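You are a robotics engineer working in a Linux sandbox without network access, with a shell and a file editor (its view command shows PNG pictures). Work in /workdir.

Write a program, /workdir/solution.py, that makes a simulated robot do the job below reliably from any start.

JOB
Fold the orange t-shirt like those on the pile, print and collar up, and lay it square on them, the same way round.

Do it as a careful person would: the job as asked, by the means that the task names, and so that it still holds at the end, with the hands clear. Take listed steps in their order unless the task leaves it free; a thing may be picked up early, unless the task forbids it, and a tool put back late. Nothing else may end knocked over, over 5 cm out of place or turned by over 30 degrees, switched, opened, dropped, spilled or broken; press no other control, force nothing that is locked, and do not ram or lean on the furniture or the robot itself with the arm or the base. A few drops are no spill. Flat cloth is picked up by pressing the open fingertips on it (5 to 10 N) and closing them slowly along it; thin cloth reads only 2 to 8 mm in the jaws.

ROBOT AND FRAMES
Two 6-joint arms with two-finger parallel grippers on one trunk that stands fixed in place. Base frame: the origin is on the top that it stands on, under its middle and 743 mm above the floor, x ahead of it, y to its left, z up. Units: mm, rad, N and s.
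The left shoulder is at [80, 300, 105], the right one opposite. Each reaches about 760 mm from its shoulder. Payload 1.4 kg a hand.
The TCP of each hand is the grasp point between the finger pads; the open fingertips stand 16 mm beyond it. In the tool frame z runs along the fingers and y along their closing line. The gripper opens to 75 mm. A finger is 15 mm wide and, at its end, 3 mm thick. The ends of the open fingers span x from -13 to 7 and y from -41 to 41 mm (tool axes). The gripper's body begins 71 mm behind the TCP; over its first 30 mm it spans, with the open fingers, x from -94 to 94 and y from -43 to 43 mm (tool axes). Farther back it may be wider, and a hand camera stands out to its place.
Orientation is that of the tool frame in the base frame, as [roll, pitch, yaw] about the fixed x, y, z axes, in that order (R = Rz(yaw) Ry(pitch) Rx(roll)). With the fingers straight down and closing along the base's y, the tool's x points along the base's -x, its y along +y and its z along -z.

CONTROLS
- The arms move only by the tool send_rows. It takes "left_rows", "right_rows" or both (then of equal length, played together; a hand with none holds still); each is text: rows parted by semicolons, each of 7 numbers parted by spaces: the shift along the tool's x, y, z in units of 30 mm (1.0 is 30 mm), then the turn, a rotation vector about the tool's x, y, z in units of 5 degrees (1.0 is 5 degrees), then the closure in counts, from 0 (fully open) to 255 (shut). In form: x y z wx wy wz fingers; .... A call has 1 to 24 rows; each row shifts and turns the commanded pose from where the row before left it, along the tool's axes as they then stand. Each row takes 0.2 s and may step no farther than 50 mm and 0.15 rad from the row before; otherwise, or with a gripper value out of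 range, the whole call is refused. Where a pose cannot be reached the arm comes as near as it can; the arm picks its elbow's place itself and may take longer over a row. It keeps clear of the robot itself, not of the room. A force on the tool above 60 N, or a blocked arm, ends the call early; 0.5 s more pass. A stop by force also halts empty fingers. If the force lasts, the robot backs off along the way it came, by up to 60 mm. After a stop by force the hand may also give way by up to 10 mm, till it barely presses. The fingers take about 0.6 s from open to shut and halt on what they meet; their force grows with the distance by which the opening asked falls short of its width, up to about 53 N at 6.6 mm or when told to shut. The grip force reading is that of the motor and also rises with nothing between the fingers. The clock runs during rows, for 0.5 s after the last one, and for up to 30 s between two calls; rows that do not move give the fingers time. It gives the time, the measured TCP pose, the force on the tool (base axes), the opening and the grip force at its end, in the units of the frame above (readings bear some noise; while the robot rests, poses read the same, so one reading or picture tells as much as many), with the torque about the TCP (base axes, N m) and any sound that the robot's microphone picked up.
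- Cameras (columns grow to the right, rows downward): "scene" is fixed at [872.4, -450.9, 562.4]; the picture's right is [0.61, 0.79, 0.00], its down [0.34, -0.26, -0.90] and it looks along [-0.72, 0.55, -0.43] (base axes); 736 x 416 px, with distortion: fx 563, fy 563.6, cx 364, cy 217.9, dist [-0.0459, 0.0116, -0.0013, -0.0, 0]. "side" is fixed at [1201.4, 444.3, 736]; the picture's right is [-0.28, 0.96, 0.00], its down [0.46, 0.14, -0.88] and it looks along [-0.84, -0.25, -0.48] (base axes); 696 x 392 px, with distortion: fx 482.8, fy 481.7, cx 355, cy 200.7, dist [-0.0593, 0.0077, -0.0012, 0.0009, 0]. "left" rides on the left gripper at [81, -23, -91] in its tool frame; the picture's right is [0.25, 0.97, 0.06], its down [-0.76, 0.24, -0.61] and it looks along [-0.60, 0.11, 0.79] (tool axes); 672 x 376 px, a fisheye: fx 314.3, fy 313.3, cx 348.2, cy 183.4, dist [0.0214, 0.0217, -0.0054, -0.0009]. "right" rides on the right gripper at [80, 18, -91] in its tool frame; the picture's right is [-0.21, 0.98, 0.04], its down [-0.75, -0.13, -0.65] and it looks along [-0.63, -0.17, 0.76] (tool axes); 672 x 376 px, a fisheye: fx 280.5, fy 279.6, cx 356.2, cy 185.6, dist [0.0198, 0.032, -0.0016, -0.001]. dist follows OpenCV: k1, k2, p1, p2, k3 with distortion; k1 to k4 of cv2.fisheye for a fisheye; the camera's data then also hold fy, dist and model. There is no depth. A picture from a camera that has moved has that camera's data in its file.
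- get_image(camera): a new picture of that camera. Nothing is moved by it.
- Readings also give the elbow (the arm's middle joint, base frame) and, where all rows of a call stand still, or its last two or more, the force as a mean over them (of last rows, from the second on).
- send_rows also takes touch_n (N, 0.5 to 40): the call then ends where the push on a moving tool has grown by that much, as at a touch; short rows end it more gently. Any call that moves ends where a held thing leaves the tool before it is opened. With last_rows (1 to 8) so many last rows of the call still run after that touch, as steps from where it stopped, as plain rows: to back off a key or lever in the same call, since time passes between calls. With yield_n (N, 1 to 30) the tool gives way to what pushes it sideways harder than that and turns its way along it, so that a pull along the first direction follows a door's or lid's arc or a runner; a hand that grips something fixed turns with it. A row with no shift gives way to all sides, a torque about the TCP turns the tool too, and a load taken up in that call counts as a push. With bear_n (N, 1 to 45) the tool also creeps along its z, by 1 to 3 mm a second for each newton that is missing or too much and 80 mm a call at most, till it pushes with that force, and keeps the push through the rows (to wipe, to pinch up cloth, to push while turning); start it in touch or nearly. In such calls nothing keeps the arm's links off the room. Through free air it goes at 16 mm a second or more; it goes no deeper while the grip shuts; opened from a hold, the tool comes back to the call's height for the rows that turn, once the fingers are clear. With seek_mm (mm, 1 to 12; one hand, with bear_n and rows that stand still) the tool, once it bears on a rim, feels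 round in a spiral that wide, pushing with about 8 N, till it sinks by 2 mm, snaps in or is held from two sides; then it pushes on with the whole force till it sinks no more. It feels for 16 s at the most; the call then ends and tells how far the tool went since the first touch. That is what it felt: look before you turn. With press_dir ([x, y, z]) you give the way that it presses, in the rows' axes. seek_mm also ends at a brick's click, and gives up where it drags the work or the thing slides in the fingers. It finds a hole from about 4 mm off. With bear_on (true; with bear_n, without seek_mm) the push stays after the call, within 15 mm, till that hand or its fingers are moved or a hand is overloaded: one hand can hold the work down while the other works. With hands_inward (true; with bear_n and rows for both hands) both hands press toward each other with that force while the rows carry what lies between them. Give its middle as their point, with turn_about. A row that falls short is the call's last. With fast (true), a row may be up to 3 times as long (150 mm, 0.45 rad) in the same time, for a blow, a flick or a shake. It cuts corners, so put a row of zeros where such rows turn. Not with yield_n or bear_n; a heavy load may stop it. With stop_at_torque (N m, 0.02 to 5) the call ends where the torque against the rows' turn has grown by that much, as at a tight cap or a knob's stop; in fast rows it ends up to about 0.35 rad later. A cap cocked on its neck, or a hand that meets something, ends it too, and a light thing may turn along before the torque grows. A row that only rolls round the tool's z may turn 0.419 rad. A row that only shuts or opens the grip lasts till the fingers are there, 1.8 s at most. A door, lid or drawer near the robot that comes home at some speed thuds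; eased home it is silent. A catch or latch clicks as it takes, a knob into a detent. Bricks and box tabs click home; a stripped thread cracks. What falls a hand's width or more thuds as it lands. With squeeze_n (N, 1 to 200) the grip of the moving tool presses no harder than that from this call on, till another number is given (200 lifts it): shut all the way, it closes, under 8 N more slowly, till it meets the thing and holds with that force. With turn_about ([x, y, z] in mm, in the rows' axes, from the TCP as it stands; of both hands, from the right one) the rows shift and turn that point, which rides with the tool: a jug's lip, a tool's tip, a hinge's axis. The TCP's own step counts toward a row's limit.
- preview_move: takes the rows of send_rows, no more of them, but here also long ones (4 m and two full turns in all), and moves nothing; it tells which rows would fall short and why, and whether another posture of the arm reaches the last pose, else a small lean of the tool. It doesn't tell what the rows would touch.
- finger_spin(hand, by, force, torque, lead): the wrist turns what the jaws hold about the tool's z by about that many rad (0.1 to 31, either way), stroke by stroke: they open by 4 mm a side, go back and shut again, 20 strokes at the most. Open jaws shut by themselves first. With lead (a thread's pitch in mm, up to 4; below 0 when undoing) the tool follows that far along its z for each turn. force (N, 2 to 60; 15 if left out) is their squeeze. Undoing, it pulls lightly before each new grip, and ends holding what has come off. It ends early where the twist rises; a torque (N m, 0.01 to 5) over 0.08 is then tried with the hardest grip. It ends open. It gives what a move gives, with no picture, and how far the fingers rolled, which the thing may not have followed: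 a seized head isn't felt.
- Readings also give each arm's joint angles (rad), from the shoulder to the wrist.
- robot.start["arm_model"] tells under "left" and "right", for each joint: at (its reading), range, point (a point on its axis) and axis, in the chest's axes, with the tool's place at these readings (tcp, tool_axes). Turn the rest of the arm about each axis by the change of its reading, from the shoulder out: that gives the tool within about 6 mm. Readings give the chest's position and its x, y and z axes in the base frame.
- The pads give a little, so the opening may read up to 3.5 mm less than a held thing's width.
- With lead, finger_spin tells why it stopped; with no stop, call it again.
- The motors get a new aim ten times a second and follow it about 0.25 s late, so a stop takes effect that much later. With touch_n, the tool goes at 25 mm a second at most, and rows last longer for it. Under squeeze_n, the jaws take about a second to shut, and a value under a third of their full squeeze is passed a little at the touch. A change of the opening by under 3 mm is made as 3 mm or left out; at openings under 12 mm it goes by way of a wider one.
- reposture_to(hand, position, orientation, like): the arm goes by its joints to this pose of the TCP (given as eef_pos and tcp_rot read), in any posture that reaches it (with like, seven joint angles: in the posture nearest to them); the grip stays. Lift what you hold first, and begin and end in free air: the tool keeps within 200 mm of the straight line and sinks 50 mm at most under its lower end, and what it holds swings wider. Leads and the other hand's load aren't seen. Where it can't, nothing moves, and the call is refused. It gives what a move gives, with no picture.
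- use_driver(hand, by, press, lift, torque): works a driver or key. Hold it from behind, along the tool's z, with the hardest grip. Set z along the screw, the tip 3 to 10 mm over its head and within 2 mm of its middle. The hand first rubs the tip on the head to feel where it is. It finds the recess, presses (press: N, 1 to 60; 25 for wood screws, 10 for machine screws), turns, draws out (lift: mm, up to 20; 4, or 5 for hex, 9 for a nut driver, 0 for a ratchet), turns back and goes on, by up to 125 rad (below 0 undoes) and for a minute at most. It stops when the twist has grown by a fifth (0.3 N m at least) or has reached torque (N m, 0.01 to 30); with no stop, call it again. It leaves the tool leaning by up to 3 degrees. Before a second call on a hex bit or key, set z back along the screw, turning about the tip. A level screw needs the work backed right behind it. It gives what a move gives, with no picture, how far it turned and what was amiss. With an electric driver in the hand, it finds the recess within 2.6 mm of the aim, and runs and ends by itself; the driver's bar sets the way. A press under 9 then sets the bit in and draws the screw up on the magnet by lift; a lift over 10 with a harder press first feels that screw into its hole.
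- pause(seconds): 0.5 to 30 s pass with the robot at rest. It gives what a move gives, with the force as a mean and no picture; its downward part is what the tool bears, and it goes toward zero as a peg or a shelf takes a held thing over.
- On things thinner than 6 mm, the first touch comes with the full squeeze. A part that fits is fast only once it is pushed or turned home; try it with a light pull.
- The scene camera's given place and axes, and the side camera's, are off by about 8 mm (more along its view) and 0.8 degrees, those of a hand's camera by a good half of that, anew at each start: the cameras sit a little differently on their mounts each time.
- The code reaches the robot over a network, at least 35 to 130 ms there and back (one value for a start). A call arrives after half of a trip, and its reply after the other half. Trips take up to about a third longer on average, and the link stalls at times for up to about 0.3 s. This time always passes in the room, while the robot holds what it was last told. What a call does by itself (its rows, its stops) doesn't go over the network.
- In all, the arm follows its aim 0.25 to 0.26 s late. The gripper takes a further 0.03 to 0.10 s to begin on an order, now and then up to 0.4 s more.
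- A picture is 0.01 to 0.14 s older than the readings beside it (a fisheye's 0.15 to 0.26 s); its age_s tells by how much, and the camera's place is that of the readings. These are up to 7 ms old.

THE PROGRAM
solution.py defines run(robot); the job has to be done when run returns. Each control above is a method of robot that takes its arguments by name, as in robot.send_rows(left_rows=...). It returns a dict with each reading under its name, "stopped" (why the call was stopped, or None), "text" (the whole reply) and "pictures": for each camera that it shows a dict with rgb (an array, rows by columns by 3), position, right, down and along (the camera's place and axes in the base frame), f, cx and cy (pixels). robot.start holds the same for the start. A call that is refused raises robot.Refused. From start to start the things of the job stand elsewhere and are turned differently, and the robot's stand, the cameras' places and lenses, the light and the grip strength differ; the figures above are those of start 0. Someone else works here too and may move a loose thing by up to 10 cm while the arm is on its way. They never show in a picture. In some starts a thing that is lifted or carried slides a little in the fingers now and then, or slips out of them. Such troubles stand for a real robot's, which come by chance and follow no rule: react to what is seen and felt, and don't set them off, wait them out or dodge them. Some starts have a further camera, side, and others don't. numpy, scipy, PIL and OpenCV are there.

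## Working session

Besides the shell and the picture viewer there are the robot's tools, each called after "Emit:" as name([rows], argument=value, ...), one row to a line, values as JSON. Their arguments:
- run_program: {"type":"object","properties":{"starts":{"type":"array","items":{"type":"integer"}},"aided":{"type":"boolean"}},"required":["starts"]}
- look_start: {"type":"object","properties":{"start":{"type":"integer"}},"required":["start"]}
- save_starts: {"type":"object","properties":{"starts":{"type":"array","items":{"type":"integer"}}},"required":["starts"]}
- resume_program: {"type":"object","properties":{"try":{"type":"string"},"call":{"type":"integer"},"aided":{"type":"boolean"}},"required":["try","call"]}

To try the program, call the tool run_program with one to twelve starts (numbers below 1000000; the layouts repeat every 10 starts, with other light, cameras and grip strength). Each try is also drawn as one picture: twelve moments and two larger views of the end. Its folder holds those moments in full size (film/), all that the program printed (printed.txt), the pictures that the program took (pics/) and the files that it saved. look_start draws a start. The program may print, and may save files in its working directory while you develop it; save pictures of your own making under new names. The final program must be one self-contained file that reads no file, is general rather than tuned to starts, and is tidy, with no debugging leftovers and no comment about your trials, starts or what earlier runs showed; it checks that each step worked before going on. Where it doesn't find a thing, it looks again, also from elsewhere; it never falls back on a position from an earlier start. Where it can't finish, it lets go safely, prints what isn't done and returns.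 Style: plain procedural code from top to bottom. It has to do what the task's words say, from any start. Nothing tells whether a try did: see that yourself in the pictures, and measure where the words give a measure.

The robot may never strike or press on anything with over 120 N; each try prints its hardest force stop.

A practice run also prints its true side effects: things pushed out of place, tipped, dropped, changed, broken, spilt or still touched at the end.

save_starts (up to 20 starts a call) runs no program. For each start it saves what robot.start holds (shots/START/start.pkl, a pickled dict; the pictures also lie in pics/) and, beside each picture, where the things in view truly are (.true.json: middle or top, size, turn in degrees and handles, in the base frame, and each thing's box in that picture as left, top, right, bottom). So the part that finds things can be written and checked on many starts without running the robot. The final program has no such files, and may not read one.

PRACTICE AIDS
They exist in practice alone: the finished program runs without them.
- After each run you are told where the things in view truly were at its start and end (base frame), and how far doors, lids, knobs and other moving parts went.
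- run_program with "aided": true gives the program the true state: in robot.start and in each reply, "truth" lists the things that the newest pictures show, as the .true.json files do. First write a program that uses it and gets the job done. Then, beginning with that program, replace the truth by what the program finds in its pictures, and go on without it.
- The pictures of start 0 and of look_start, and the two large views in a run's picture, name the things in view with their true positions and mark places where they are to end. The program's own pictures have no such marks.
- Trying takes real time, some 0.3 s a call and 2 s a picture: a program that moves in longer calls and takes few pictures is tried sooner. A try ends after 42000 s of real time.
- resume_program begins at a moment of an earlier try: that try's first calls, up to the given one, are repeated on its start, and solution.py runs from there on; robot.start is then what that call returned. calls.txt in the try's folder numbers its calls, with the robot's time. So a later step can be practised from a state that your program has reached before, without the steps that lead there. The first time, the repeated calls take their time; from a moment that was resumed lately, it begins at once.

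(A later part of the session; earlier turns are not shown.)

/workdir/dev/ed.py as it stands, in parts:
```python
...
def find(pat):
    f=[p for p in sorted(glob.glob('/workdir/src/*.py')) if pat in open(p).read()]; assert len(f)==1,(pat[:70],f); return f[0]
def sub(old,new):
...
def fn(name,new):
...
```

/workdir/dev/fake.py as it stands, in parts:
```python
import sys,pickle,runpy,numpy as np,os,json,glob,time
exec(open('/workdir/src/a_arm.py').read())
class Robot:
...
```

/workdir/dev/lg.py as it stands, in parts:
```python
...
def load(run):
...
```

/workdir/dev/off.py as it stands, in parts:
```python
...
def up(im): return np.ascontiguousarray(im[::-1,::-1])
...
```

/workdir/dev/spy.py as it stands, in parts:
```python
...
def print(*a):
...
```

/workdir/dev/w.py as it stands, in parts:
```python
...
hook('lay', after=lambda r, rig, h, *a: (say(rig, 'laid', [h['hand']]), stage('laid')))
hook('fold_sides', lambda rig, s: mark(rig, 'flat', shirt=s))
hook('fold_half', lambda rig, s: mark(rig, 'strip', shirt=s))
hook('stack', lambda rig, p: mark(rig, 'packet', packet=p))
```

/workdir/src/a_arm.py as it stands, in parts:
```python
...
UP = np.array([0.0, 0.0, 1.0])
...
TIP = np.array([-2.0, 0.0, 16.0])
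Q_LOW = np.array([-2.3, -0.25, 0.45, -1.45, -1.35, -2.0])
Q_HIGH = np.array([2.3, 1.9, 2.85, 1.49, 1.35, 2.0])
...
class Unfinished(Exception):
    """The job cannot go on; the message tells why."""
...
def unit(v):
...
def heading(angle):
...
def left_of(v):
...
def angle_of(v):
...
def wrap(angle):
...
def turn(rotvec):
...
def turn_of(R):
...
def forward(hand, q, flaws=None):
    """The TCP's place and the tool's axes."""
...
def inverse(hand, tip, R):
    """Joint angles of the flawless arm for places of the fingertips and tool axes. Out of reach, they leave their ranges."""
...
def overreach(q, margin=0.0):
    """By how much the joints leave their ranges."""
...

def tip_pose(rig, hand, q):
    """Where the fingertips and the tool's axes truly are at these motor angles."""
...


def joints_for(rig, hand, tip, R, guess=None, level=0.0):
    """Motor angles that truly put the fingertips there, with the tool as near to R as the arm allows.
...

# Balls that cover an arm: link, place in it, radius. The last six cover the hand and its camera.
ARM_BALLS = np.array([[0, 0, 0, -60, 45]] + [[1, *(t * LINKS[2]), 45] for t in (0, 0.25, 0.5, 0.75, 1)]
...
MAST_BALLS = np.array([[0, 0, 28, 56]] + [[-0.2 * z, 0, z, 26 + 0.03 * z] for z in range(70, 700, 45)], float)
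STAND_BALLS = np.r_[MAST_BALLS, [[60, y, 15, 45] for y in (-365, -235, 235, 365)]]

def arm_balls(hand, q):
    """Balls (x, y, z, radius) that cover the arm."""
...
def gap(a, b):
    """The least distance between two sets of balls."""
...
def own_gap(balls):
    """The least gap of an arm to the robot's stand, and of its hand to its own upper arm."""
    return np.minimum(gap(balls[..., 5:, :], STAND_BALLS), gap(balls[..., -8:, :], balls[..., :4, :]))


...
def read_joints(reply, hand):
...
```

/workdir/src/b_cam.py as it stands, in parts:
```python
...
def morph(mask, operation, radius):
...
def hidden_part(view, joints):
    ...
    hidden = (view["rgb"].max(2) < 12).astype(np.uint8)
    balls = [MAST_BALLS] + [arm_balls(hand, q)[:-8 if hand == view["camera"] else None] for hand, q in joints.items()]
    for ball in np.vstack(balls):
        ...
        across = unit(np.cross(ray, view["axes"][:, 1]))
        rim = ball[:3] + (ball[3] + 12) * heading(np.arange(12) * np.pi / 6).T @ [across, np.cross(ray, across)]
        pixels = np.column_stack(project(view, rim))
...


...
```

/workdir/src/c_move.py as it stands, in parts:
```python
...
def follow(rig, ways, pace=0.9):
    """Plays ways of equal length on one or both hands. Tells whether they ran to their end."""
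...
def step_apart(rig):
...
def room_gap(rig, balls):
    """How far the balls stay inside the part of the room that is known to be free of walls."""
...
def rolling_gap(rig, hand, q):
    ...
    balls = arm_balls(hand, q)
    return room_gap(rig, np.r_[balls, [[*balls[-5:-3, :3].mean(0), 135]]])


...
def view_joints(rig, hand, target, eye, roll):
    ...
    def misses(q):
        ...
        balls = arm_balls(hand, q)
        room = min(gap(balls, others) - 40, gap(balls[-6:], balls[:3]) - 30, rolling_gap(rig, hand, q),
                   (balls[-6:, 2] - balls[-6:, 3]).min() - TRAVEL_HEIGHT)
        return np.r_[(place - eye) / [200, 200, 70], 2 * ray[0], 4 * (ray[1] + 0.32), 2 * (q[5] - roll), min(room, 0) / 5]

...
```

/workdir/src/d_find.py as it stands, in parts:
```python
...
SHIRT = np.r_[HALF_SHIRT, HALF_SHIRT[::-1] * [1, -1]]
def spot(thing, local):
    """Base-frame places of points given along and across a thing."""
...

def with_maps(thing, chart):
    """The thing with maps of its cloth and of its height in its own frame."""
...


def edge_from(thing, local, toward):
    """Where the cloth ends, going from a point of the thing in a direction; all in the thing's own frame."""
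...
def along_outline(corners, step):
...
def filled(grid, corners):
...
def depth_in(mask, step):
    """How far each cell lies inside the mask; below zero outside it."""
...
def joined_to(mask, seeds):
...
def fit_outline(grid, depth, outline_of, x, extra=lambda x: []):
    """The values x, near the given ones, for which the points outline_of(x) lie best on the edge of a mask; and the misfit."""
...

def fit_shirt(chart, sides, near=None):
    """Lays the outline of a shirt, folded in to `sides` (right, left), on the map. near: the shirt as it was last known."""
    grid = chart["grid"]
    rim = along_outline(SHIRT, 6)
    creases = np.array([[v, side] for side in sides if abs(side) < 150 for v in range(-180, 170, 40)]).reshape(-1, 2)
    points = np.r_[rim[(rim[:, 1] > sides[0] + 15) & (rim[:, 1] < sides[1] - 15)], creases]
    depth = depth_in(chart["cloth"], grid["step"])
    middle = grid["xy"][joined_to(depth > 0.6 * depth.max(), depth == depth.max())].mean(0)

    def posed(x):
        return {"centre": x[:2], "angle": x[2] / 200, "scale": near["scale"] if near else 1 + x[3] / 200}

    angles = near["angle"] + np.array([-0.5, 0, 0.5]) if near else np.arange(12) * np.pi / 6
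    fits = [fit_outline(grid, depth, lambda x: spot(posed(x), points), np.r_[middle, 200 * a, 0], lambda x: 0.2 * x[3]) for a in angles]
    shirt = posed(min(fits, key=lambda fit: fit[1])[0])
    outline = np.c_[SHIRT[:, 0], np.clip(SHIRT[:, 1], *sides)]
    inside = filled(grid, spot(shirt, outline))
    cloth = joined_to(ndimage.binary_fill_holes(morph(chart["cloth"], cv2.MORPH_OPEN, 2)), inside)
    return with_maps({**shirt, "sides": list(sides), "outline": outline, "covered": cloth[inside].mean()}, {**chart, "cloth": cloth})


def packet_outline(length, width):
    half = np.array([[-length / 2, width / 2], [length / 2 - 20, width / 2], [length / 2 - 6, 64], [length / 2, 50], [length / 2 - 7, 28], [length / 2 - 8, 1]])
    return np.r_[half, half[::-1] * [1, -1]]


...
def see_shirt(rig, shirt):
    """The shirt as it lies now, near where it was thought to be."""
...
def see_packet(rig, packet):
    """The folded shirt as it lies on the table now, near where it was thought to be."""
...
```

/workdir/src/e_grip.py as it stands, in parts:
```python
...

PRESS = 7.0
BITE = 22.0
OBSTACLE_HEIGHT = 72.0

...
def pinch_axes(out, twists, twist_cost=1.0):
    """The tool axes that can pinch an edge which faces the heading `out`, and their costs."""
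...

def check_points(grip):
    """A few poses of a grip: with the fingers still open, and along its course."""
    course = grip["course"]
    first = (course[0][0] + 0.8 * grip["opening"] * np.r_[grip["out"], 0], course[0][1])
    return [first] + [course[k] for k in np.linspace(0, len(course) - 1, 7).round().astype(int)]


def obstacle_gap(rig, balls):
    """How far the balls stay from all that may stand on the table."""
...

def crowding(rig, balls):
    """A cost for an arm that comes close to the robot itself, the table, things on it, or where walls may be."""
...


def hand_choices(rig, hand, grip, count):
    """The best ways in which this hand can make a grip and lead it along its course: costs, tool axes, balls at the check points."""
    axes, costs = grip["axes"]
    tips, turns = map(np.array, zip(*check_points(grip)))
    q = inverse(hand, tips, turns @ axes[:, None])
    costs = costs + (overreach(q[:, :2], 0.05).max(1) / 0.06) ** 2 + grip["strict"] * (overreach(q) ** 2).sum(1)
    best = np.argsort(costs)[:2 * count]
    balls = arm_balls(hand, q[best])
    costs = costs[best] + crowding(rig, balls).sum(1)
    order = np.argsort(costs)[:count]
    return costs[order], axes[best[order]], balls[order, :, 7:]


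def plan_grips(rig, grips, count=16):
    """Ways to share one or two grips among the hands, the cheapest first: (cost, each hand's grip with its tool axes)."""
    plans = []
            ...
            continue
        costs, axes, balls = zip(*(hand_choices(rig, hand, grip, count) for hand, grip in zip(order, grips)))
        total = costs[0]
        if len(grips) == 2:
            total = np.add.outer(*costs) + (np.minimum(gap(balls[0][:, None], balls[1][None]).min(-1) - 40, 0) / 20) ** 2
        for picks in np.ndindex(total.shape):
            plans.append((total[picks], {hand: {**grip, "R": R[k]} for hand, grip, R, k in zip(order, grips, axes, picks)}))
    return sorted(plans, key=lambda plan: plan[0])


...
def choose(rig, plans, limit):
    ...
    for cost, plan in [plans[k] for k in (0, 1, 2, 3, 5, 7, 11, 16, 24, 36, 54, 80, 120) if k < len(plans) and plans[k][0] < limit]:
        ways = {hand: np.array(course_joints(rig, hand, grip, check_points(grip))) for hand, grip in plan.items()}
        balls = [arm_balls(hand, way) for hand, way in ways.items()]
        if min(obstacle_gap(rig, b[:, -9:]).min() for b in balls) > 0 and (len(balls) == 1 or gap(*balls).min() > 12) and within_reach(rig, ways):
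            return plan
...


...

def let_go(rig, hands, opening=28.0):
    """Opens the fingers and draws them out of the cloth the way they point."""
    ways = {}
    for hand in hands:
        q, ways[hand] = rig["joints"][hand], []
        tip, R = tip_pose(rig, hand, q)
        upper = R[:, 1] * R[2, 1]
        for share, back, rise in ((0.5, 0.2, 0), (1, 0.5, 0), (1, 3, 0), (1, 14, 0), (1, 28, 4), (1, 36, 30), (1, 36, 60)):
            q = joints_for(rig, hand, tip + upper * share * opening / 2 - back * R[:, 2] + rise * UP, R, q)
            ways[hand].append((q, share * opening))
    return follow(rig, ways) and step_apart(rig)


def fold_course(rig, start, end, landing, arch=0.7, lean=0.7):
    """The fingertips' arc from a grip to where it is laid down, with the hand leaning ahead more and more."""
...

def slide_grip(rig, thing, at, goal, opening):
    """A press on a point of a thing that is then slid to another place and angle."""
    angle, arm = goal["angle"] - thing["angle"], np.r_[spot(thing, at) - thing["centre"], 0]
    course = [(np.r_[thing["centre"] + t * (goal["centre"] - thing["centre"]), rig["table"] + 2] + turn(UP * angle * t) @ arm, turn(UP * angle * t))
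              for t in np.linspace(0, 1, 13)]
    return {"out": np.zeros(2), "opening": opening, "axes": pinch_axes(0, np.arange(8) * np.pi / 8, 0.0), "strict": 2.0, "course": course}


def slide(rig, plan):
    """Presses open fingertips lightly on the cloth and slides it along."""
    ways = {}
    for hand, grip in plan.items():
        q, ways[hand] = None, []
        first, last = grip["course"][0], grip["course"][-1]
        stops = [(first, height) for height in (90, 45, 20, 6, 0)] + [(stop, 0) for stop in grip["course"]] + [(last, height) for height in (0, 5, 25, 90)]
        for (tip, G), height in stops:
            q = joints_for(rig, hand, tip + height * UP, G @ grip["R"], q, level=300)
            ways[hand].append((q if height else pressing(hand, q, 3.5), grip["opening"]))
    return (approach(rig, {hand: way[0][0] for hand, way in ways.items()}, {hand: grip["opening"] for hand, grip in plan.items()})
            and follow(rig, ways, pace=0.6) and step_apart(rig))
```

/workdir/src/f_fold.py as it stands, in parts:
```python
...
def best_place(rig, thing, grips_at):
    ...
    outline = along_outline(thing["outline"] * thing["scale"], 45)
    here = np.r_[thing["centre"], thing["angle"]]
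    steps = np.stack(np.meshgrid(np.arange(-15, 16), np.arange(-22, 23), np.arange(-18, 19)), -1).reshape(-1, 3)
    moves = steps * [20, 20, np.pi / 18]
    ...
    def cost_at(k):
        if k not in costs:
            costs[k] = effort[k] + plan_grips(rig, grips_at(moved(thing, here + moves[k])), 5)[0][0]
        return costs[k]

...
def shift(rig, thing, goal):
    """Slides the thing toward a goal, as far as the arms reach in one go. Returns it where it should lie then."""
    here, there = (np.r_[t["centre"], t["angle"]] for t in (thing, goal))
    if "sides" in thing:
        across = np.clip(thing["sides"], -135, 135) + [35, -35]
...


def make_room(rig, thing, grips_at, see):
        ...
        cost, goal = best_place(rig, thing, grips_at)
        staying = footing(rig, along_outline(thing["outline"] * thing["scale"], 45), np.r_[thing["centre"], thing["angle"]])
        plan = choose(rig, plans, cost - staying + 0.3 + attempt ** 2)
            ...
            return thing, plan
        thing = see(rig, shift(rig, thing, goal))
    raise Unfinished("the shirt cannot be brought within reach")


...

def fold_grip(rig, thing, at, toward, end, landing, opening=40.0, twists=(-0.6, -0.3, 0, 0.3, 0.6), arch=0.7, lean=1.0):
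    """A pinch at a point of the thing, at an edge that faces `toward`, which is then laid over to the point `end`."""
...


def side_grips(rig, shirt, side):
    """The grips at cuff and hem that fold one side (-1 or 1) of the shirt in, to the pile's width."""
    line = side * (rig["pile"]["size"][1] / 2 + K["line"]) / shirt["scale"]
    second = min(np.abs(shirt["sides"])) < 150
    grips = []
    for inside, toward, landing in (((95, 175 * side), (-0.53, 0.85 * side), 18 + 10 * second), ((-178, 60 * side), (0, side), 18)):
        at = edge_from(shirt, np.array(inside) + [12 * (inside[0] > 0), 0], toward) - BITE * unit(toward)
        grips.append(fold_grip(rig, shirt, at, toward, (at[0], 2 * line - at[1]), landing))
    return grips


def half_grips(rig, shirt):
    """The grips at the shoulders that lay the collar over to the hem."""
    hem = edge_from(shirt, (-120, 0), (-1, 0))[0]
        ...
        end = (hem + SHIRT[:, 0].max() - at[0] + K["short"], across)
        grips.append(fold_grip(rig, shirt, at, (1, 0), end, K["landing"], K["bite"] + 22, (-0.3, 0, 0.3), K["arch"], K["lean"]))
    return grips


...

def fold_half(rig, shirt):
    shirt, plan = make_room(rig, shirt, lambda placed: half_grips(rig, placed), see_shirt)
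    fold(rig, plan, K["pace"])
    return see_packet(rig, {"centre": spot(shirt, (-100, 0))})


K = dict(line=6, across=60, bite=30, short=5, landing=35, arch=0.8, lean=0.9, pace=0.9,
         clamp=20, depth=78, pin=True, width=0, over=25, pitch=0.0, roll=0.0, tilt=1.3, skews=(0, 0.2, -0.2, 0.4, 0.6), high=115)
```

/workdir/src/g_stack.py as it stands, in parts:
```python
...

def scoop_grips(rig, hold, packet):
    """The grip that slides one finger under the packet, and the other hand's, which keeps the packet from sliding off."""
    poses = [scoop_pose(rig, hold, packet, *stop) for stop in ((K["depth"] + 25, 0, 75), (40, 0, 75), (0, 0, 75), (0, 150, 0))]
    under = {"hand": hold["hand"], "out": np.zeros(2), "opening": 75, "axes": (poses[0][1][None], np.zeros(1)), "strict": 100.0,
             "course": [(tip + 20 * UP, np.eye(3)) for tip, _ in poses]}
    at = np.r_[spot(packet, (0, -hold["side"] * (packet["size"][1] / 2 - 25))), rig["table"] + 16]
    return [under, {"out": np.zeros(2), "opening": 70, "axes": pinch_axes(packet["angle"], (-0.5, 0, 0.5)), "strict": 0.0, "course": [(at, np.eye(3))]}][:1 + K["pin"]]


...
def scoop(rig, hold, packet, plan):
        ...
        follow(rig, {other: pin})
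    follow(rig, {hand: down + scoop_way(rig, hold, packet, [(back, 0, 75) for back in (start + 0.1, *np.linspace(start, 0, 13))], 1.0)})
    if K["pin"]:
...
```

```bash
cd /workdir/dev; python - <<'E'
from ed import *
import re
p='/workdir/src/a_arm.py';s=open(p).read()
a=s.index('# Balls that cover an arm');b=s.index('STAND_BALLS =')
s=s[:a]+'''# Balls that cover an arm, from its foot to the fingertips: link, place in it, radius.
ARM_BALLS = np.array([[link, x, side * y, z, radius] for link, x, y, z, radius in (
    (0, 0, 0, -60, 45), (1, 0, 0, 0, 45), (1, 0, 0, 60, 42), (1, 0, 0, 120, 41), (1, -5, 0, 200, 50), (1, -5, 0, 264, 57),
    (2, -55, 0, 15, 70), (2, -60, 0, 80, 45), (2, -60, 0, 135, 37), (2, -58, 0, 195, 38),
    (2, -60, 0, 242, 48), (3, -5, 0, 18, 47), (3, -66, 0, 54, 32), (3, -70, 0, 85, 29), (3, -82, 19, 78, 14), (4, 0, 0, 0, 35),
    (5, 0, 0, 50, 38), (5, 133, 18, 57, 13), (5, -42, 39, 106, 13), (5, 37, 48, 108, 13), (5, -5, 32, 112, 21),
    (5, 25, 32, 145, 11), (5, 43, 29, 175, 8)) for side in ((1, -1) if y else (1,))], float)
UPPER_ARM, FROM_ELBOW, FROM_WRIST, WRIST_AND_PALM, HAND = slice(0, 4), slice(6, None), slice(10, None), slice(10, -4), slice(17, None)
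MAST_BALLS = np.array([[0, 0, 28, 54]] + [[-0.2 * z, 0, z, 26 + 0.03 * z] for z in range(70, 700, 45)], float)
'''+s[b:]
open(p,'w').write(s)
sub('gap(balls[..., 5:, :], STAND_BALLS), gap(balls[..., -8:, :], balls[..., :4, :])','gap(balls[..., FROM_ELBOW, :], STAND_BALLS), gap(balls[..., HAND, :], balls[..., UPPER_ARM, :])')
sub('''arm_balls(hand, q)[:-8 if hand == view["camera"] else None]''','''arm_balls(hand, q)[:FROM_WRIST.start if hand == view["camera"] else None]''')
sub('(ball[3] + 12) * heading','(max(ball[3], 25) + 12) * heading')
sub('''np.r_[balls, [[*balls[-5:-3, :3].mean(0), 135]]]''','''np.r_[balls, [[*balls[HAND.start, :3], 140]]]''')
sub('''gap(balls, others) - 40, gap(balls[-6:], balls[:3]) - 30,''','''gap(balls, others) - 40, gap(balls[HAND], balls[UPPER_ARM]) - 30,''')
sub('''(balls[-6:, 2] - balls[-6:, 3]).min()''','''(balls[HAND, 2] - balls[HAND, 3]).min()''')
sub('''def tip_pose(rig, hand, q):''','''def nearest_possible(hand, q):
    """Joint angles within their ranges that put the fingertips about where these do."""
    p, R = forward(hand, q)
    for _ in range(5):
        q = inverse(hand, p + R @ TIP, forward(hand, np.clip(q, Q_LOW, Q_HIGH))[1])
    return np.clip(q, Q_LOW, Q_HIGH)


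def tip_pose(rig, hand, q):''')
fn('check_points','''
def check_points(grip):
    """A few poses of a grip: with the fingers still open, along its course, and over its end."""
    course = grip["course"]
    first = (course[0][0] + 0.5 * grip["opening"] * np.r_[grip["out"], 0], course[0][1])
    return [first, *(course[k] for k in np.linspace(0, len(course) - 1, 7).round().astype(int)), (course[-1][0] + 70 * UP, course[-1][1])]
''')
fn('crowding','''
def tightest(rig, balls):
    """An arm's least gap to the robot itself, the table, and things on it."""
    low = (balls[..., WRIST_AND_PALM, 2] - balls[..., WRIST_AND_PALM, 3]).min(-1) - rig["table"]
    return np.minimum.reduce([own_gap(balls) - 10, low - 10, obstacle_gap(rig, balls[..., FROM_WRIST, :])])


def crowding(rig, balls):
    """A cost for an arm that comes close to anything, or to where walls may be."""
    return (np.minimum(tightest(rig, balls) - 18, 0) / 12) ** 2 + (np.minimum(room_gap(rig, balls), 0) / 200) ** 2
''')
sub('''    balls = arm_balls(hand, q[best])
''','''    balls = arm_balls(hand, nearest_possible(hand, q[best]))
''')
sub('balls[order, :, 7:]','balls[order, :, FROM_WRIST]')
sub('''.min(-1) - 40, 0) / 20) ** 2''','''.min(-1) - 35, 0) / 12) ** 2''')
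sub('''        if min(obstacle_gap(rig, b[:, -9:]).min() for b in balls) > 0 and''','''        if min(tightest(rig, b).min() for b in balls) > 0 and''')
fn('pinch','''
def touch_down(rig, plan, force):
    """Brings the open fingertips down on their places. Returns how much higher than reckoned each hand met them, or None."""
    openings = {hand: grip["opening"] for hand, grip in plan.items()}
    stops = [(height, 0) for height in (75, 45, 20, 6)] + [(-1, 0.3), (-2, 0.7), (-3, 1.0)]
    ways = {hand: [(pressing(hand, pinch_joints(rig, hand, grip, grip["opening"], height), share * force), grip["opening"]) for height, share in stops]
            for hand, grip in plan.items()}
    if not approach(rig, {hand: way[0][0] for hand, way in ways.items()}, openings) or not follow(rig, ways):
        return None
    return {hand: tip_pose(rig, hand, read_joints(rig["reply"], hand))[0][2] - grip["course"][0][0][2] for hand, grip in plan.items()}


def pinch(rig, plan):
    """Presses the open fingertips down astride the edges, and sweeps the outer fingers in. Tells whether all hands hold cloth."""
    felt = touch_down(rig, plan, PRESS)
    if not felt:
        return False
    shares = [*np.linspace(1, 0, int(max(grip["opening"] for grip in plan.values()) / 5) + 1), 0]
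    ways = {hand: [(pressing(hand, pinch_joints(rig, hand, grip, share * grip["opening"], felt[hand]), PRESS + 0.1 * (k % 2)), share * grip["opening"])
                   for k, share in enumerate(shares)] for hand, grip in plan.items()}
    return follow(rig, ways) and holding(rig, plan)
''')
fn('slide','''
def slide(rig, plan):
    """Presses open fingertips lightly on the cloth and slides it along."""
    felt = touch_down(rig, plan, SLIDE_PRESS)
    if felt:
        ways = {}
        for hand, grip in plan.items():
            q, ways[hand] = None, []
            for tip, G in grip["course"]:
                q = joints_for(rig, hand, tip + felt[hand] * UP, G @ grip["R"], q, level=300)
                ways[hand].append((pressing(hand, q, SLIDE_PRESS), grip["opening"]))
        follow(rig, ways, pace=0.6)
    rise(rig, plan)


def rise(rig, hands):
    """Lifts the hands straight up from where they are."""
    ways = {}
    for hand in hands:
        q = read_joints(rig["reply"], hand)
        tip, R = tip_pose(rig, hand, q)
        ways[hand] = [(joints_for(rig, hand, tip + height * UP, R, q), rig["opening"][hand]) for height in (0, 6, 30, 90)]
    follow(rig, ways)
    step_apart(rig)
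''')
sub('PRESS = 7.0\n','PRESS = 7.0\nSLIDE_PRESS = 3.5\n')
fn('let_go','''
def let_go(rig, hands, opening=28.0):
    """Opens the fingers and draws them out of the cloth the way they point."""
    ways = {}
    for hand in hands:
        q, ways[hand] = read_joints(rig["reply"], hand), []
        tip, R = tip_pose(rig, hand, q)
        upper = R[:, 1] * R[2, 1]
        for share, back, lift in ((0.5, 0.2, 0), (1, 0.5, 0), (1, 3, 0), (1, 14, 0), (1, 28, 4), (1, 36, 30), (1, 36, 60)):
            q = joints_for(rig, hand, tip + upper * share * opening / 2 - back * R[:, 2] + lift * UP, R, q)
            ways[hand].append((q, share * opening))
    follow(rig, ways)
    step_apart(rig)
''')
fn('lead','''
def lead(rig, plan, part):
    """Leads the gripped cloth along a part of its course. Tells whether it is still held."""
    ways = {hand: [(q, 0.0) for q in course_joints(rig, hand, grip, grip["course"][part], rig["joints"][hand])] for hand, grip in plan.items()}
    return follow(rig, ways) and holding(rig, plan)
''')
fn('fold','''
def fold(rig, plan):
    """Pinches, leads over and lets go. If the cloth slips out early, it is led back. Tells whether it went over."""
    over = pinch(rig, plan)
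    if over and not lead(rig, plan, slice(None)):
        hand, grip = next(iter(plan.items()))
        reached = np.argmin([np.linalg.norm(tip - tip_pose(rig, hand, rig["joints"][hand])[0]) for tip, _ in grip["course"]])
        over = reached > len(grip["course"]) / 2
        lead(rig, plan, slice(reached, None, 1 if over else -1))
    let_go(rig, plan)
    return over
''')
fn('fold_grip','''
def fold_grip(rig, thing, at, toward, end, landing, opening=42.0, arch=0.7, lean=1.0, strict=5.0):
    """A pinch at a point of the thing, at an edge that faces `toward`, which is then laid over to the point `end`."""
    out = unit(spot(thing, toward) - thing["centre"])
    return {"out": out, "opening": opening, "axes": pinch_axes(angle_of(out), (-0.3, -0.15, 0, 0.15, 0.3), 8.0), "strict": strict,
            "course": fold_course(rig, spot(thing, at), spot(thing, end), landing, arch, lean)}
''')
fn('side_grips','''
def side_grips(rig, shirt, side):
    """The grips at cuff and hem that fold one side (-1 or 1) of the shirt in to the pile's width, as far as it isn't yet."""
    crease = rig["crease"] / shirt["scale"]
    second = abs(shirt["sides"][side < 0]) < 150
    grips = []
    for along, spare, landing in ((K["cuff"], K["cuffline"], 18 + 10 * second), (-174, K["hemline"], 18)):
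        edge = edge_from(shirt, (along, 0), (0, side))
        if side * edge[1] > crease + 30:
            at = edge - [0, side * BITE]
            grips.append(fold_grip(rig, shirt, at, (0, side), (along, 2 * side * (crease + spare) - at[1]), landing, arch=K["sidearch"], lean=K["sidelean"]))
    return grips
''')
sub('BITE = 22.0','BITE = 24.0')
sub('''K["bite"] + 22, (-0.3, 0, 0.3), K["arch"], K["lean"]))''','''K["bite"] + 22, K["arch"], K["lean"], K["strict"]))''')
fn('fold_sides','''
def fold_side(rig, shirt, side):
    """Folds one side of the shirt in. Returns the shirt as it lies then."""
    for _ in range(4):
        shirt, plan = make_room(rig, shirt, lambda placed: side_grips(rig, placed, side), see_shirt)
        if fold(rig, plan):
            shirt["sides"][side > 0] = side * rig["crease"]
        shirt = see_shirt(rig, shirt)
        if not side_grips(rig, shirt, side):
            return shirt
    raise Unfinished("a side of the shirt is not folded in")


def fold_sides(rig, shirt):
    rig["crease"] = rig["pile"]["size"][1] / 2 - 5
    first = min((1, -1), key=lambda side: best_place(rig, shirt, lambda placed: side_grips(rig, placed, side))[0])
    return fold_side(rig, fold_side(rig, shirt, first), -first)
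''')
fn('fold_half','''
def fold_half(rig, shirt):
    """Lays the shirt's upper half over its lower one, so that print and collar come up. Returns the packet."""
    for _ in range(4):
        shirt, plan = make_room(rig, shirt, lambda placed: half_grips(rig, placed), see_shirt)
        if fold(rig, plan):
            packet = see_packet(rig, {"centre": spot(shirt, (-100, 0))})
            if packet["print"] > 1000:
                return packet
        shirt = see_shirt(rig, shirt)
    raise Unfinished("the shirt is not folded in half")
''')
sub('''K = dict(line=6, across=60, bite=30, short=5, landing=35, arch=0.8, lean=0.9, pace=0.9,''','''K = dict(cuff=78, cuffline=18, hemline=6, sidearch=0.7, sidelean=1.0, across=62, bite=30, short=5, landing=35, arch=0.8, lean=0.9, strict=0.5,''')
sub('tilt=1.3,','tilt=1.24,')
sub('''*np.linspace(start, 0, 13))], 1.0)''','''*np.linspace(start, 0, 13))], 2.0)''')
fn('fit_shirt','''
def fit_shirt(chart, sides, near=None):
    """Lays the outline of a shirt, folded in to about `sides` (right, left), on the map. near: the shirt as it was last known."""
    grid = chart["grid"]
    rim = along_outline(SHIRT, 6)
    rim = rim[(rim[:, 1] > sides[0] + 15) & (rim[:, 1] < sides[1] - 15)]
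    creases = np.array([[v, side] for side in sides if abs(side) < 150 for v in range(-180, 170, 20)]).reshape(-1, 2)
    depth = depth_in(chart["cloth"], grid["step"])
    middle = grid["xy"][joined_to(depth > 0.6 * depth.max(), depth == depth.max())].mean(0)

    def posed(x):
        return {"centre": x[:2], "angle": x[2] / 200, "scale": near["scale"] if near else 1 + x[3] / 200}

    def points(x):
        wider = np.sign(creases[:, 1]) * (x[3] + x[4] * creases[:, 0] / 200)
        return spot(posed(x), np.r_[rim, creases + np.outer(wider, [0, 1])])

    angles = near["angle"] + np.array([-0.5, 0, 0.5]) if near else np.arange(12) * np.pi / 6
    fits = [fit_outline(grid, depth, points, np.r_[middle, 200 * a, 0, 0], lambda x: 0.2 * x[3:]) for a in angles]
    shirt = posed(min(fits, key=lambda fit: fit[1])[0])
    outline = np.c_[SHIRT[:, 0], np.clip(SHIRT[:, 1], *sides)]
    inside = filled(grid, spot(shirt, outline))
    cloth = joined_to(ndimage.binary_fill_holes(morph(chart["cloth"], cv2.MORPH_OPEN, 2)), inside)
    return with_maps({**shirt, "sides": list(sides), "outline": outline, "covered": cloth[inside].mean()}, {**chart, "cloth": cloth})
''')
sub('''        thing = see(rig, shift(rig, thing, goal))
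''','''        if np.array_equal(goal["centre"], thing["centre"]) and goal["angle"] == thing["angle"]:
            goal = moved(thing, np.r_[thing["centre"] + 25 * heading(2.4 * attempt), thing["angle"]])
        thing = see(rig, shift(rig, thing, goal))
''')
E
cat > t20.py <<'E'
from off import *
within_reach=lambda *a:True
for s in sys.argv[2].split(','):
    L=pickle.load(open(f'/workdir/runs/{sys.argv[1]}_start{s}/log.pkl','rb'))
    for e in L:
        if 'state' in e and e['tag'] in ('flat','strip'):
            rig=e['state'];sh=e['more']['shirt'];rig['crease']=84;t0=time.time()
            def go(name,sh,g):
                c,p=best_place(rig,sh,g);pl=plan_grips(rig,g(p));plan=choose(rig,pl,50)
                W={h:np.array(course_joints(rig,h,x,check_points(x))) for h,x in (plan or pl[0][1]).items()};B=[arm_balls(h,w) for h,w in W.items()]
                print(s,name,'%.1f/%.1f'%(c,pl[0][0]),[i for i,x in enumerate(pl) if x[1] is plan],p['centre'].round(),int(np.degrees(wrap(p['angle']))),'gap %d'%gap(*B).min(),[int(tightest(rig,b).min()) for b in B],
                  'lean',[round(float(np.linalg.norm(turn_of(forward(h,w[-2])[1]@forward(h,w[1])[1].T))),2) for h,w in W.items()],'side',[round(float(np.arccos(-x['R'][2,2])),1) for x in (plan or pl[0][1]).values()],'%.0fs'%(time.time()-t0));return c,p
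            if e['tag']=='strip': go('half',sh,lambda p:half_grips(rig,p))
            else:
                (c,p),d=min([(go('A%d'%d,sh,lambda p:side_grips(rig,p,d)),d) for d in (1,-1)],key=lambda r:r[0][0])
                p['sides']=[-84 if d<0 else -300,84 if d>0 else 300];p['outline']=np.c_[SHIRT[:,0],np.clip(SHIRT[:,1],*p['sides'])];go('B',p,lambda p:side_grips(rig,p,-d))
E
python t20.py 018 4,11,18,2
```

```text
Traceback (most recent call last):
  File "/workdir/src/c_move.py", line 70, in within_reach
    text = rig["robot"].preview_move(**rows)["text"]
           ~~~^^^^^^^^^
KeyError: 'robot'

During handling of the above exception, another exception occurred:

Traceback (most recent call last):
  File "/workdir/dev/t20.py", line 15, in <module>
    (c,p),d=min([(go('A%d'%d,sh,lambda p:side_grips(rig,p,d)),d) for d in (1,-1)],key=lambda r:r[0][0])
                  ~~^^^^^^^^^^^^^^^^^^^^^^^^^^^^^^^^^^^^^^^^^
  File "/workdir/dev/t20.py", line 9, in go
    c,p=best_place(rig,sh,g);pl=plan_grips(rig,g(p));plan=choose(rig,pl,50)
                                                          ~~~~~~^^^^^^^^^^^
  File "/workdir/src/e_grip.py", line 87, in choose
    if min(tightest(rig, b).min() for b in balls) > 0 and (len(balls) == 1 or gap(*balls).min() > 12) and within_reach(rig, ways):
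                                                                                                          ~~~~~~~~~~~~^^^^^^^^^^^
  File "/workdir/src/c_move.py", line 71, in within_reach
    except rig["robot"].Refused:
           ~~~^^^^^^^^^
KeyError: 'robot'
```

```bash
cd /workdir/dev; sed -i 's/^within_reach=lambda \*a:True/import off;off.within_reach=lambda *a:True/' t20.py; OMP_NUM_THREADS=1 python t20.py 018 4,11,18,2
```

```text
4 A1 7.3/5.8 [0] [263.  38.] -142 gap 41 [1, 4] lean [0.93, 0.99] side [0.2, 0.0] 3s
4 A-1 6.6/5.9 [3] [263. -42.] 137 gap 84 [0, 1] lean [0.92, 1.0] side [0.6, 0.2] 5s
4 B 5.0/4.2 [] [283.  38.] 177 gap -1 [15, 5] lean [0.95, 0.94] side [0.2, 0.6] 9s
4 half 6.5/5.0 [] [317. -45.] -153 gap 30 [1, -27] lean [0.74, 0.52] side [0.4, 0.4] 5s
11 A1 7.6/5.5 [] [290.   4.] -95 gap 50 [2, 0] lean [0.99, 1.0] side [0.4, 0.2] 4s
11 A-1 7.4/6.1 [24] [350. 204.] 34 gap 14 [4, 1] lean [1.01, 0.96] side [0.6, 0.4] 8s
11 B 5.0/3.9 [] [ 350. -216.] -25 gap -4 [9, 3] lean [0.99, 0.96] side [0.4, 0.6] 14s
11 half 5.3/4.2 [0] [337.  54.] 157 gap 51 [10, 7] lean [0.53, 0.84] side [0.4, 0.6] 5s
18 A1 9.2/6.3 [] [246.  82.] -133 gap 35 [2, -2] lean [1.0, 0.98] side [0.4, 0.2] 2s
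18 A-1 7.9/7.2 [] [266. -18.] 146 gap 63 [-4, -8] lean [0.98, 1.0] side [0.4, 0.2] 5s
18 B 5.4/3.8 [] [306. 182.] -133 gap -21 [9, -2] lean [0.98, 1.0] side [0.4, 0.2] 8s
18 half 7.0/5.1 [] [246.  66.] -82 gap -8 [-43, 13] lean [0.63, 0.88] side [0.4, 0.2] 5s
2 A1 10.6/7.0 [] [252.  66.] -143 gap 60 [2, -10] lean [0.98, 1.0] side [0.6, 0.2] 2s
2 A-1 9.9/7.2 [] [272. -14.] 136 gap 53 [0, 0] lean [1.02, 1.0] side [0.4, 0.2] 4s
2 B 8.0/4.9 [] [212. -14.] -63 gap -62 [3, 11] lean [1.01, 0.99] side [0.2, 0.6] 7s
2 half 5.3/4.5 [] [262.  67.] -89 gap -21 [-34, 16] lean [0.52, 0.93] side [0.4, 0.2] 3s
```

```bash
cd /workdir/dev; python - <<'E'
from ed import *
sub('own_gap(balls) - 10, low - 10,','own_gap(balls) - 10, 2 * low + 10,')
sub('balls[order, :, FROM_WRIST]','balls[order, :, UPPER_ARM.stop:].astype(np.float32)')
E
OMP_NUM_THREADS=1 python t20.py 018 4,11 & OMP_NUM_THREADS=1 python t20.py 018 18,2 > /tmp/o; wait; cat /tmp/o
```

```text
4 A1 1.7/0.1 [0] [283.  38.] -132 gap 46 [19, 35] lean [0.98, 1.0] side [0.2, 0.0] 1s
4 A-1 0.7/0.2 [0] [263.  -2.] 87 gap 29 [24, 27] lean [0.94, 0.99] side [0.2, 0.0] 2s
4 B 2.2/0.1 [0] [263. -22.] -112 gap 67 [18, 31] lean [0.98, 1.0] side [0.2, 0.0] 4s
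4 half 4.5/3.5 [] [317.  35.] 156 gap 53 [8, -12] lean [0.56, 0.77] side [0.6, 0.4] 5s
11 A1 1.2/0.0 [0] [290. -16.] -95 gap 67 [23, 18] lean [0.99, 1.0] side [0.2, 0.0] 1s
11 A-1 1.5/0.8 [0] [350.  24.] 14 gap 31 [19, 13] lean [0.99, 1.01] side [0.8, 0.0] 3s
11 B 1.6/0.0 [0] [290.  44.] 114 gap 69 [31, 23] lean [1.0, 1.0] side [0.0, 0.2] 7s
11 half 4.1/3.0 [2] [337.  94.] 167 gap 82 [11, 7] lean [0.64, 0.79] side [0.6, 0.6] 5s
18 A1 4.2/2.1 [0] [266.  82.] -133 gap 75 [2, 17] lean [1.0, 1.0] side [0.6, 0.0] 1s
18 A-1 3.2/0.9 [0] [246. 102.] 116 gap 32 [5, 16] lean [0.97, 1.0] side [0.2, 0.2] 2s
18 B 2.5/0.5 [0] [286. 142.] -133 gap 53 [19, 14] lean [1.0, 1.0] side [0.8, 0.2] 4s
18 half 4.6/3.7 [] [326. 106.] 157 gap 52 [1, -31] lean [0.59, 0.81] side [0.6, 0.4] 4s
2 A1 3.9/1.8 [0] [252.  86.] -133 gap 78 [8, 4] lean [0.98, 1.01] side [0.6, 0.0] 1s
2 A-1 4.6/1.7 [0] [272.   6.] 136 gap 47 [13, 13] lean [1.02, 1.0] side [0.4, 0.6] 2s
2 B 3.0/0.8 [0] [252.  26.] 136 gap 34 [17, 15] lean [1.03, 1.0] side [0.2, 0.4] 4s
2 half 4.3/3.6 [54] [342. -13.] -159 gap 12 [0, 0] lean [0.75, 0.22] side [0.4, 0.2] 3s
```

```bash
cd /workdir/dev; cat > t21.py <<'E'
from off import *
import off;off.within_reach=lambda *a:True
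d=np.r_[heading(np.radians(24)),0];F=np.array([d,np.cross(UP,d),UP])
for h,a,b in (('left',[-1.21,0,2.28,.46,.01,-.09],[-.13,.92,.99,1.49,.84,.79]),('right',[.33,.05,2.5,.64,-.61,1.53],[.34,1.21,.59,1.46,-.82,2.])):
    print(h,F@turn_of(forward(h,np.array(b))[1]@forward(h,np.array(a))[1].T))
L=pickle.load(open(f'/workdir/runs/018_start11/log.pkl','rb'));e=[e for e in L if 'state' in e and e['tag']=='strip'][0];rig=e['state'];sh=e['more']['shirt']
rig['free']=rig['free']*0+200;K['strict']=30
for lean in (0,.3,.6,.9):
    K['lean']=lean;o=[]
    for a in range(0,181,15):
        c,x,y,p=min(((lambda r:(r[0],x,y,r[1]))(plan_grips(rig,half_grips(rig,moved(sh,np.array([x,y,np.radians(a)]))),12)[0]) for x in range(240,421,20) for y in range(-200,201,50)),key=lambda r:r[0])
        o.append('%d: %.1f (%d,%d)'%(a,c,x,y))
    print(lean,' | '.join(o))
E
OMP_NUM_THREADS=1 python t21.py
```

```text
left [-0.13  0.71  0.16]
right [ 0.21  0.36 -0.36]
0 0: 0.7 (360,0) | 15: 0.3 (340,-100) | 30: 0.3 (280,-50) | 45: 0.8 (280,-100) | 60: 1.7 (240,-50) | 75: 2.7 (300,0) | 90: 3.8 (320,50) | 105: 5.7 (360,0) | 120: 9.1 (300,100) | 135: 3.7 (280,-50) | 150: 1.1 (340,0) | 165: 0.6 (340,100) | 180: 0.9 (380,0)
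0.3 0: 2.7 (360,200) | 15: 0.7 (360,-150) | 30: 0.8 (320,-100) | 45: 2.3 (280,-50) | 60: 6.0 (240,-50) | 75: 9.4 (300,0) | 90: 17.3 (300,100) | 105: 18.8 (380,100) | 120: 18.0 (400,200) | 135: 15.6 (260,50) | 150: 7.1 (300,50) | 165: 5.5 (360,100) | 180: 13.8 (420,0)
0.6 0: 7.2 (360,-200) | 15: 0.9 (360,-150) | 30: 2.2 (340,-150) | 45: 6.1 (300,-100) | 60: 13.4 (260,-50) | 75: 15.4 (360,-50) | 90: 34.1 (400,50) | 105: 28.9 (380,150) | 120: 30.4 (400,200) | 135: 41.8 (420,200) | 150: 37.5 (280,50) | 165: 33.1 (340,100) | 180: 56.8 (340,150)
0.9 0: 9.7 (360,-100) | 15: 6.4 (380,-200) | 30: 7.7 (320,-50) | 45: 14.4 (320,-100) | 60: 24.0 (400,-100) | 75: 35.7 (380,-50) | 90: 62.3 (380,100) | 105: 55.4 (380,150) | 120: 55.6 (380,200) | 135: 94.9 (420,200) | 150: 85.0 (260,0) | 165: 75.1 (300,100) | 180: 117.2 (280,50)
```

```bash
cd /workdir/dev; python - <<'E'
from ed import *
fn('check_points','''
def check_points(grip):
    """A few places and turns of a grip: with the fingers still open, along its course, and over its end."""
    picks = np.r_[0, np.linspace(0, len(grip["tips"]) - 1, 7).round(), -1].astype(int)
    tips = grip["tips"][picks]
    tips[0, :2] += 0.5 * grip["opening"] * grip["out"]
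    tips[-1, 2] += 50
    return tips, grip["turns"][picks]
''')
sub('''def check_points(grip):''','''def make_grip(tips, opening, axes, turns=0.0, out=(0, 0), shares=((1.0, 0.0),)):
    """A grip: the fingertips' course with the hand's turn at each place, and the heading of the edge that is pinched.

    axes gives the tool axes to choose from, with their costs; shares gives parts of the turns that will do, with theirs.
    """
    return {"tips": np.array(tips), "turns": np.zeros_like(tips) + turns, "opening": opening, "axes": axes, "out": np.array(out), "shares": shares}


def check_points(grip):''')
fn('hand_choices','''
def hand_choices(rig, hand, grip, count):
    """The best ways in which this hand can make a grip: costs, the grip with tool axes R and its turns, balls at the check points."""
    (axes, costs), (shares, more) = grip["axes"], np.array(grip["shares"]).T
    tips, turns = check_points(grip)
    q = inverse(hand, tips, turn(shares[:, None, None] * turns) @ axes[:, None, None]).reshape(-1, len(tips), 6)
    costs = np.add.outer(costs, more).ravel() + (overreach(q[:, :2], 0.05).max(1) / 0.06) ** 2 + 8 * (overreach(q[:, :-1]) ** 2).sum(1)
    best = np.argsort(costs)[:3 * count]
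    balls = arm_balls(hand, nearest_possible(hand, q[best])).astype(np.float32)
    costs = costs[best] + crowding(rig, balls).sum(1)
    order = np.argsort(costs)[:count]
    grips = [{**grip, "R": axes[k // len(shares)], "turns": shares[k % len(shares)] * grip["turns"]} for k in best[order]]
    return costs[order], grips, balls[order, :, UPPER_ARM.stop:]
''')
sub('costs, axes, balls = zip(*(hand_choices','costs, choices, balls = zip(*(hand_choices')
sub('''{hand: {**grip, "R": R[k]} for hand, grip, R, k in zip(order, grips, axes, picks)}''','''{hand: choice[k] for hand, choice, k in zip(order, choices, picks)}''')
sub("(cost, each hand's grip with its tool axes)","(cost, each hand's grip)")
fn('course_joints','''
def course_joints(rig, hand, grip, tips, turns, q=None, level=0.0):
    way = []
    for tip, G in zip(tips, turn(turns)):
        q = joints_for(rig, hand, tip, G @ grip["R"], q, level)
        way.append(q)
    return np.array(way)
''')
sub('np.array(course_joints(rig, hand, grip, check_points(grip)))','course_joints(rig, hand, grip, *check_points(grip))')
sub('''course_joints(rig, hand, grip, grip["course"][part], rig["joints"][hand])] for hand, grip in plan.items()}''','''course_joints(rig, hand, grip, grip["tips"][part], grip["turns"][part], rig["joints"][hand])]
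            for hand, grip in plan.items()}''')
sub('''        ways = {}
        for hand, grip in plan.items():
            q, ways[hand] = None, []
            for tip, G in grip["course"]:
                q = joints_for(rig, hand, tip + felt[hand] * UP, G @ grip["R"], q, level=300)
                ways[hand].append((pressing(hand, q, SLIDE_PRESS), grip["opening"]))
        follow(rig, ways, pace=0.6)
''','''        ways = {hand: course_joints(rig, hand, grip, grip["tips"] + felt[hand] * UP, grip["turns"], level=300) for hand, grip in plan.items()}
        follow(rig, {hand: [(pressing(hand, q, SLIDE_PRESS), plan[hand]["opening"]) for q in way] for hand, way in ways.items()}, pace=0.6)
''')
fn('fold_course','')
fn('slide_grip','''
def slide_grip(rig, thing, at, goal, opening):
    """A press on a point of a thing that is then slid to another place and angle."""
    poses = np.linspace(pose_of(thing), pose_of(goal), 13)
    tips = [np.r_[spot(moved(thing, pose), at), rig["table"] + 2] for pose in poses]
    return make_grip(tips, opening, pinch_axes(0, np.arange(8) * np.pi / 8, 0.0), np.outer(poses[:, 2] - thing["angle"], UP))
''')
fn('moved','')
sub('''def with_maps(''','''def pose_of(thing):
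    return np.r_[thing["centre"], thing["angle"]]


def moved(thing, pose):
    return {**thing, "centre": pose[:2], "angle": pose[2]}


def with_maps(''')
sub('''    here = np.r_[thing["centre"], thing["angle"]]
''','''    here = pose_of(thing)
''')
sub('''    here, there = (np.r_[t["centre"], t["angle"]] for t in (thing, goal))
''','''    here, there = pose_of(thing), pose_of(goal)
''')
sub('''45), np.r_[thing["centre"], thing["angle"]])''','''45), pose_of(thing))''')
sub('''np.array_equal(goal["centre"], thing["centre"]) and goal["angle"] == thing["angle"]''','''np.array_equal(pose_of(goal), pose_of(thing))''')
fn('fold_grip','''
def fold_grip(rig, thing, at, end, landing, opening, arch, leans):
    """A pinch at a point of the thing that is led over in an arc to the point `end`, with the hand leaning ahead more and more."""
    start, end, t = spot(thing, at), spot(thing, end), np.linspace(0, 1, 13)
    out = unit(start - end)
    heights = rig["table"] + 1 + arch * np.linalg.norm(start - end) / 2 * np.sin(np.pi * t) + landing * t
    tips = np.c_[(start + end) / 2 + np.outer(np.cos(np.pi * t), start - end) / 2, heights]
    return make_grip(tips, opening, pinch_axes(angle_of(out), (-0.25, 0, 0.25), 8.0), np.outer(t, [*left_of(-out), 0]), out, leans)
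''')
sub('''at, (0, side), (along, 2 * side * (crease + spare) - at[1]), landing, arch=K["sidearch"], lean=K["sidelean"]))''','''at, (along, 2 * side * (crease + spare) - at[1]), landing, 42, K["sidearch"], K["sideleans"]))''')
sub('''at, (1, 0), end, K["landing"], K["bite"] + 22, K["arch"], K["lean"], K["strict"]))''','''at, end, K["landing"], K["bite"] + 22, K["arch"], K["leans"]))''')
sub('sidelean=1.0,','sideleans=((1, 0), (0.8, 0.5), (0.6, 2.0)),')
sub('lean=0.9, strict=0.5,','leans=((0.9, 0), (0.6, 0.15), (0.3, 0.5), (0, 1.5)),')
sub('''np.argmin([np.linalg.norm(tip - tip_pose(rig, hand, rig["joints"][hand])[0]) for tip, _ in grip["course"]])''','''np.linalg.norm(grip["tips"] - tip_pose(rig, hand, rig["joints"][hand])[0], axis=1).argmin()''')
sub('len(grip["course"]) / 2','len(grip["tips"]) / 2')
fn('scoop_grips','''
def scoop_grips(rig, hold, packet):
    """The grip that slides one finger under the packet, and the other hand's, which keeps the packet from sliding off."""
    poses = [scoop_pose(rig, hold, packet, *stop) for stop in ((K["depth"] + 25, 20, 75), (40, 20, 75), (0, 20, 75), (0, 80, 0))]
    under = make_grip([tip for tip, _ in poses], 75, (poses[0][1][None], np.zeros(1)))
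    at = np.r_[spot(packet, (0, -hold["side"] * (packet["size"][1] / 2 - 25))), rig["table"] + 16]
    return [{**under, "hand": hold["hand"]}, make_grip([at], 70, pinch_axes(packet["angle"], (-0.5, 0, 0.5)))][:1 + K["pin"]]
''')
import glob
for p in glob.glob('/workdir/src/*.py'):
    s=open(p).read().replace('["course"][0][0][2]','["tips"][0, 2]').replace('["course"][0][0]','["tips"][0]');open(p,'w').write(s)
sub('''here + moves[k])), 5)[0][0]''','''here + moves[k])), 8)[0][0]''')
E
grep -n '"course"' ../src/*.py; sed -i 's/np.array(course_joints(rig,h,x,check_points(x)))/course_joints(rig,h,x,*check_points(x))/' t20.py; export OMP_NUM_THREADS=1; python t20.py 018 4,11,7 & python t20.py 018 18,2 > /tmp/o; wait; cat /tmp/o
```

```text
4 A1 1.6/0.0 [0] [283.  38.] -132 gap 46 [19, 35] lean [0.98, 1.0] side [0.2, 0.0] 3s
4 A-1 0.6/0.0 [0] [263.  -2.] 87 gap 40 [24, 27] lean [0.94, 0.99] side [0.2, 0.0] 3s
4 B 2.1/1.2 [0] [363.  58.] 17 gap 32 [24, 8] lean [0.77, 1.0] side [0.8, 0.2] 9s
4 half 3.8/2.9 [0] [317.  15.] 146 gap 25 [16, 22] lean [0.02, 0.58] side [0.4, 0.4] 6s
11 A1 1.1/0.0 [0] [270. -16.] -85 gap 42 [23, 17] lean [0.99, 1.0] side [0.2, 0.0] 2s
11 A-1 1.7/1.0 [0] [370.  24.] 4 gap 16 [6, 16] lean [0.98, 1.0] side [0.8, 0.2] 6s
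11 B 1.7/0.7 [0] [370.  24.] 4 gap 19 [25, 16] lean [0.98, 1.0] side [0.8, 0.2] 13s
11 half 3.5/2.7 [0] [337.  14.] -152 gap 54 [19, 13] lean [0.59, 0.0] side [0.4, 0.6] 8s
7 A1 2.2/0.1 [0] [281.  22.] -91 gap 46 [11, 25] lean [0.99, 0.97] side [0.2, 0.0] 2s
7 A-1 0.7/0.0 [0] [301.  22.] 98 gap 77 [24, 11] lean [0.98, 1.0] side [0.2, 0.0] 3s
7 B 1.5/0.0 [0] [241. -18.] -121 gap 49 [18, 31] lean [1.01, 1.0] side [0.0, 0.0] 7s
7 half 2.8/1.9 [0] [302. -19.] 31 gap 63 [11, 14] lean [0.31, 0.27] side [0.6, 0.4] 7s
18 A1 4.2/2.6 [36] [306. 162.] -153 gap 17 [27, 6] lean [0.6, 1.0] side [0.8, 0.8] 3s
18 A-1 2.4/1.6 [0] [266.   2.] 146 gap 40 [14, 16] lean [0.97, 0.8] side [0.4, 0.8] 4s
18 B 1.4/0.3 [0] [266. 162.] -123 gap 39 [17, 22] lean [1.0, 0.95] side [0.6, 0.0] 7s
18 half 4.1/3.4 [0] [246. -54.] 57 gap 30 [18, 7] lean [0.31, 0.02] side [0.4, 0.4] 6s
2 A1 2.2/1.2 [0] [232.   6.] -83 gap 37 [21, 17] lean [0.98, 0.8] side [0.2, 0.0] 2s
2 A-1 2.8/0.6 [0] [272. -14.] 136 gap 58 [14, 28] lean [1.02, 0.8] side [0.4, 0.2] 3s
2 B 2.6/1.9 [0] [352. 106.] -83 gap 106 [19, 18] lean [0.77, 0.6] side [0.8, 0.2] 5s
2 half 4.0/2.9 [0] [282.  87.] -49 gap 32 [16, 27] lean [0.03, 0.32] side [0.4, 0.4] 4s
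```

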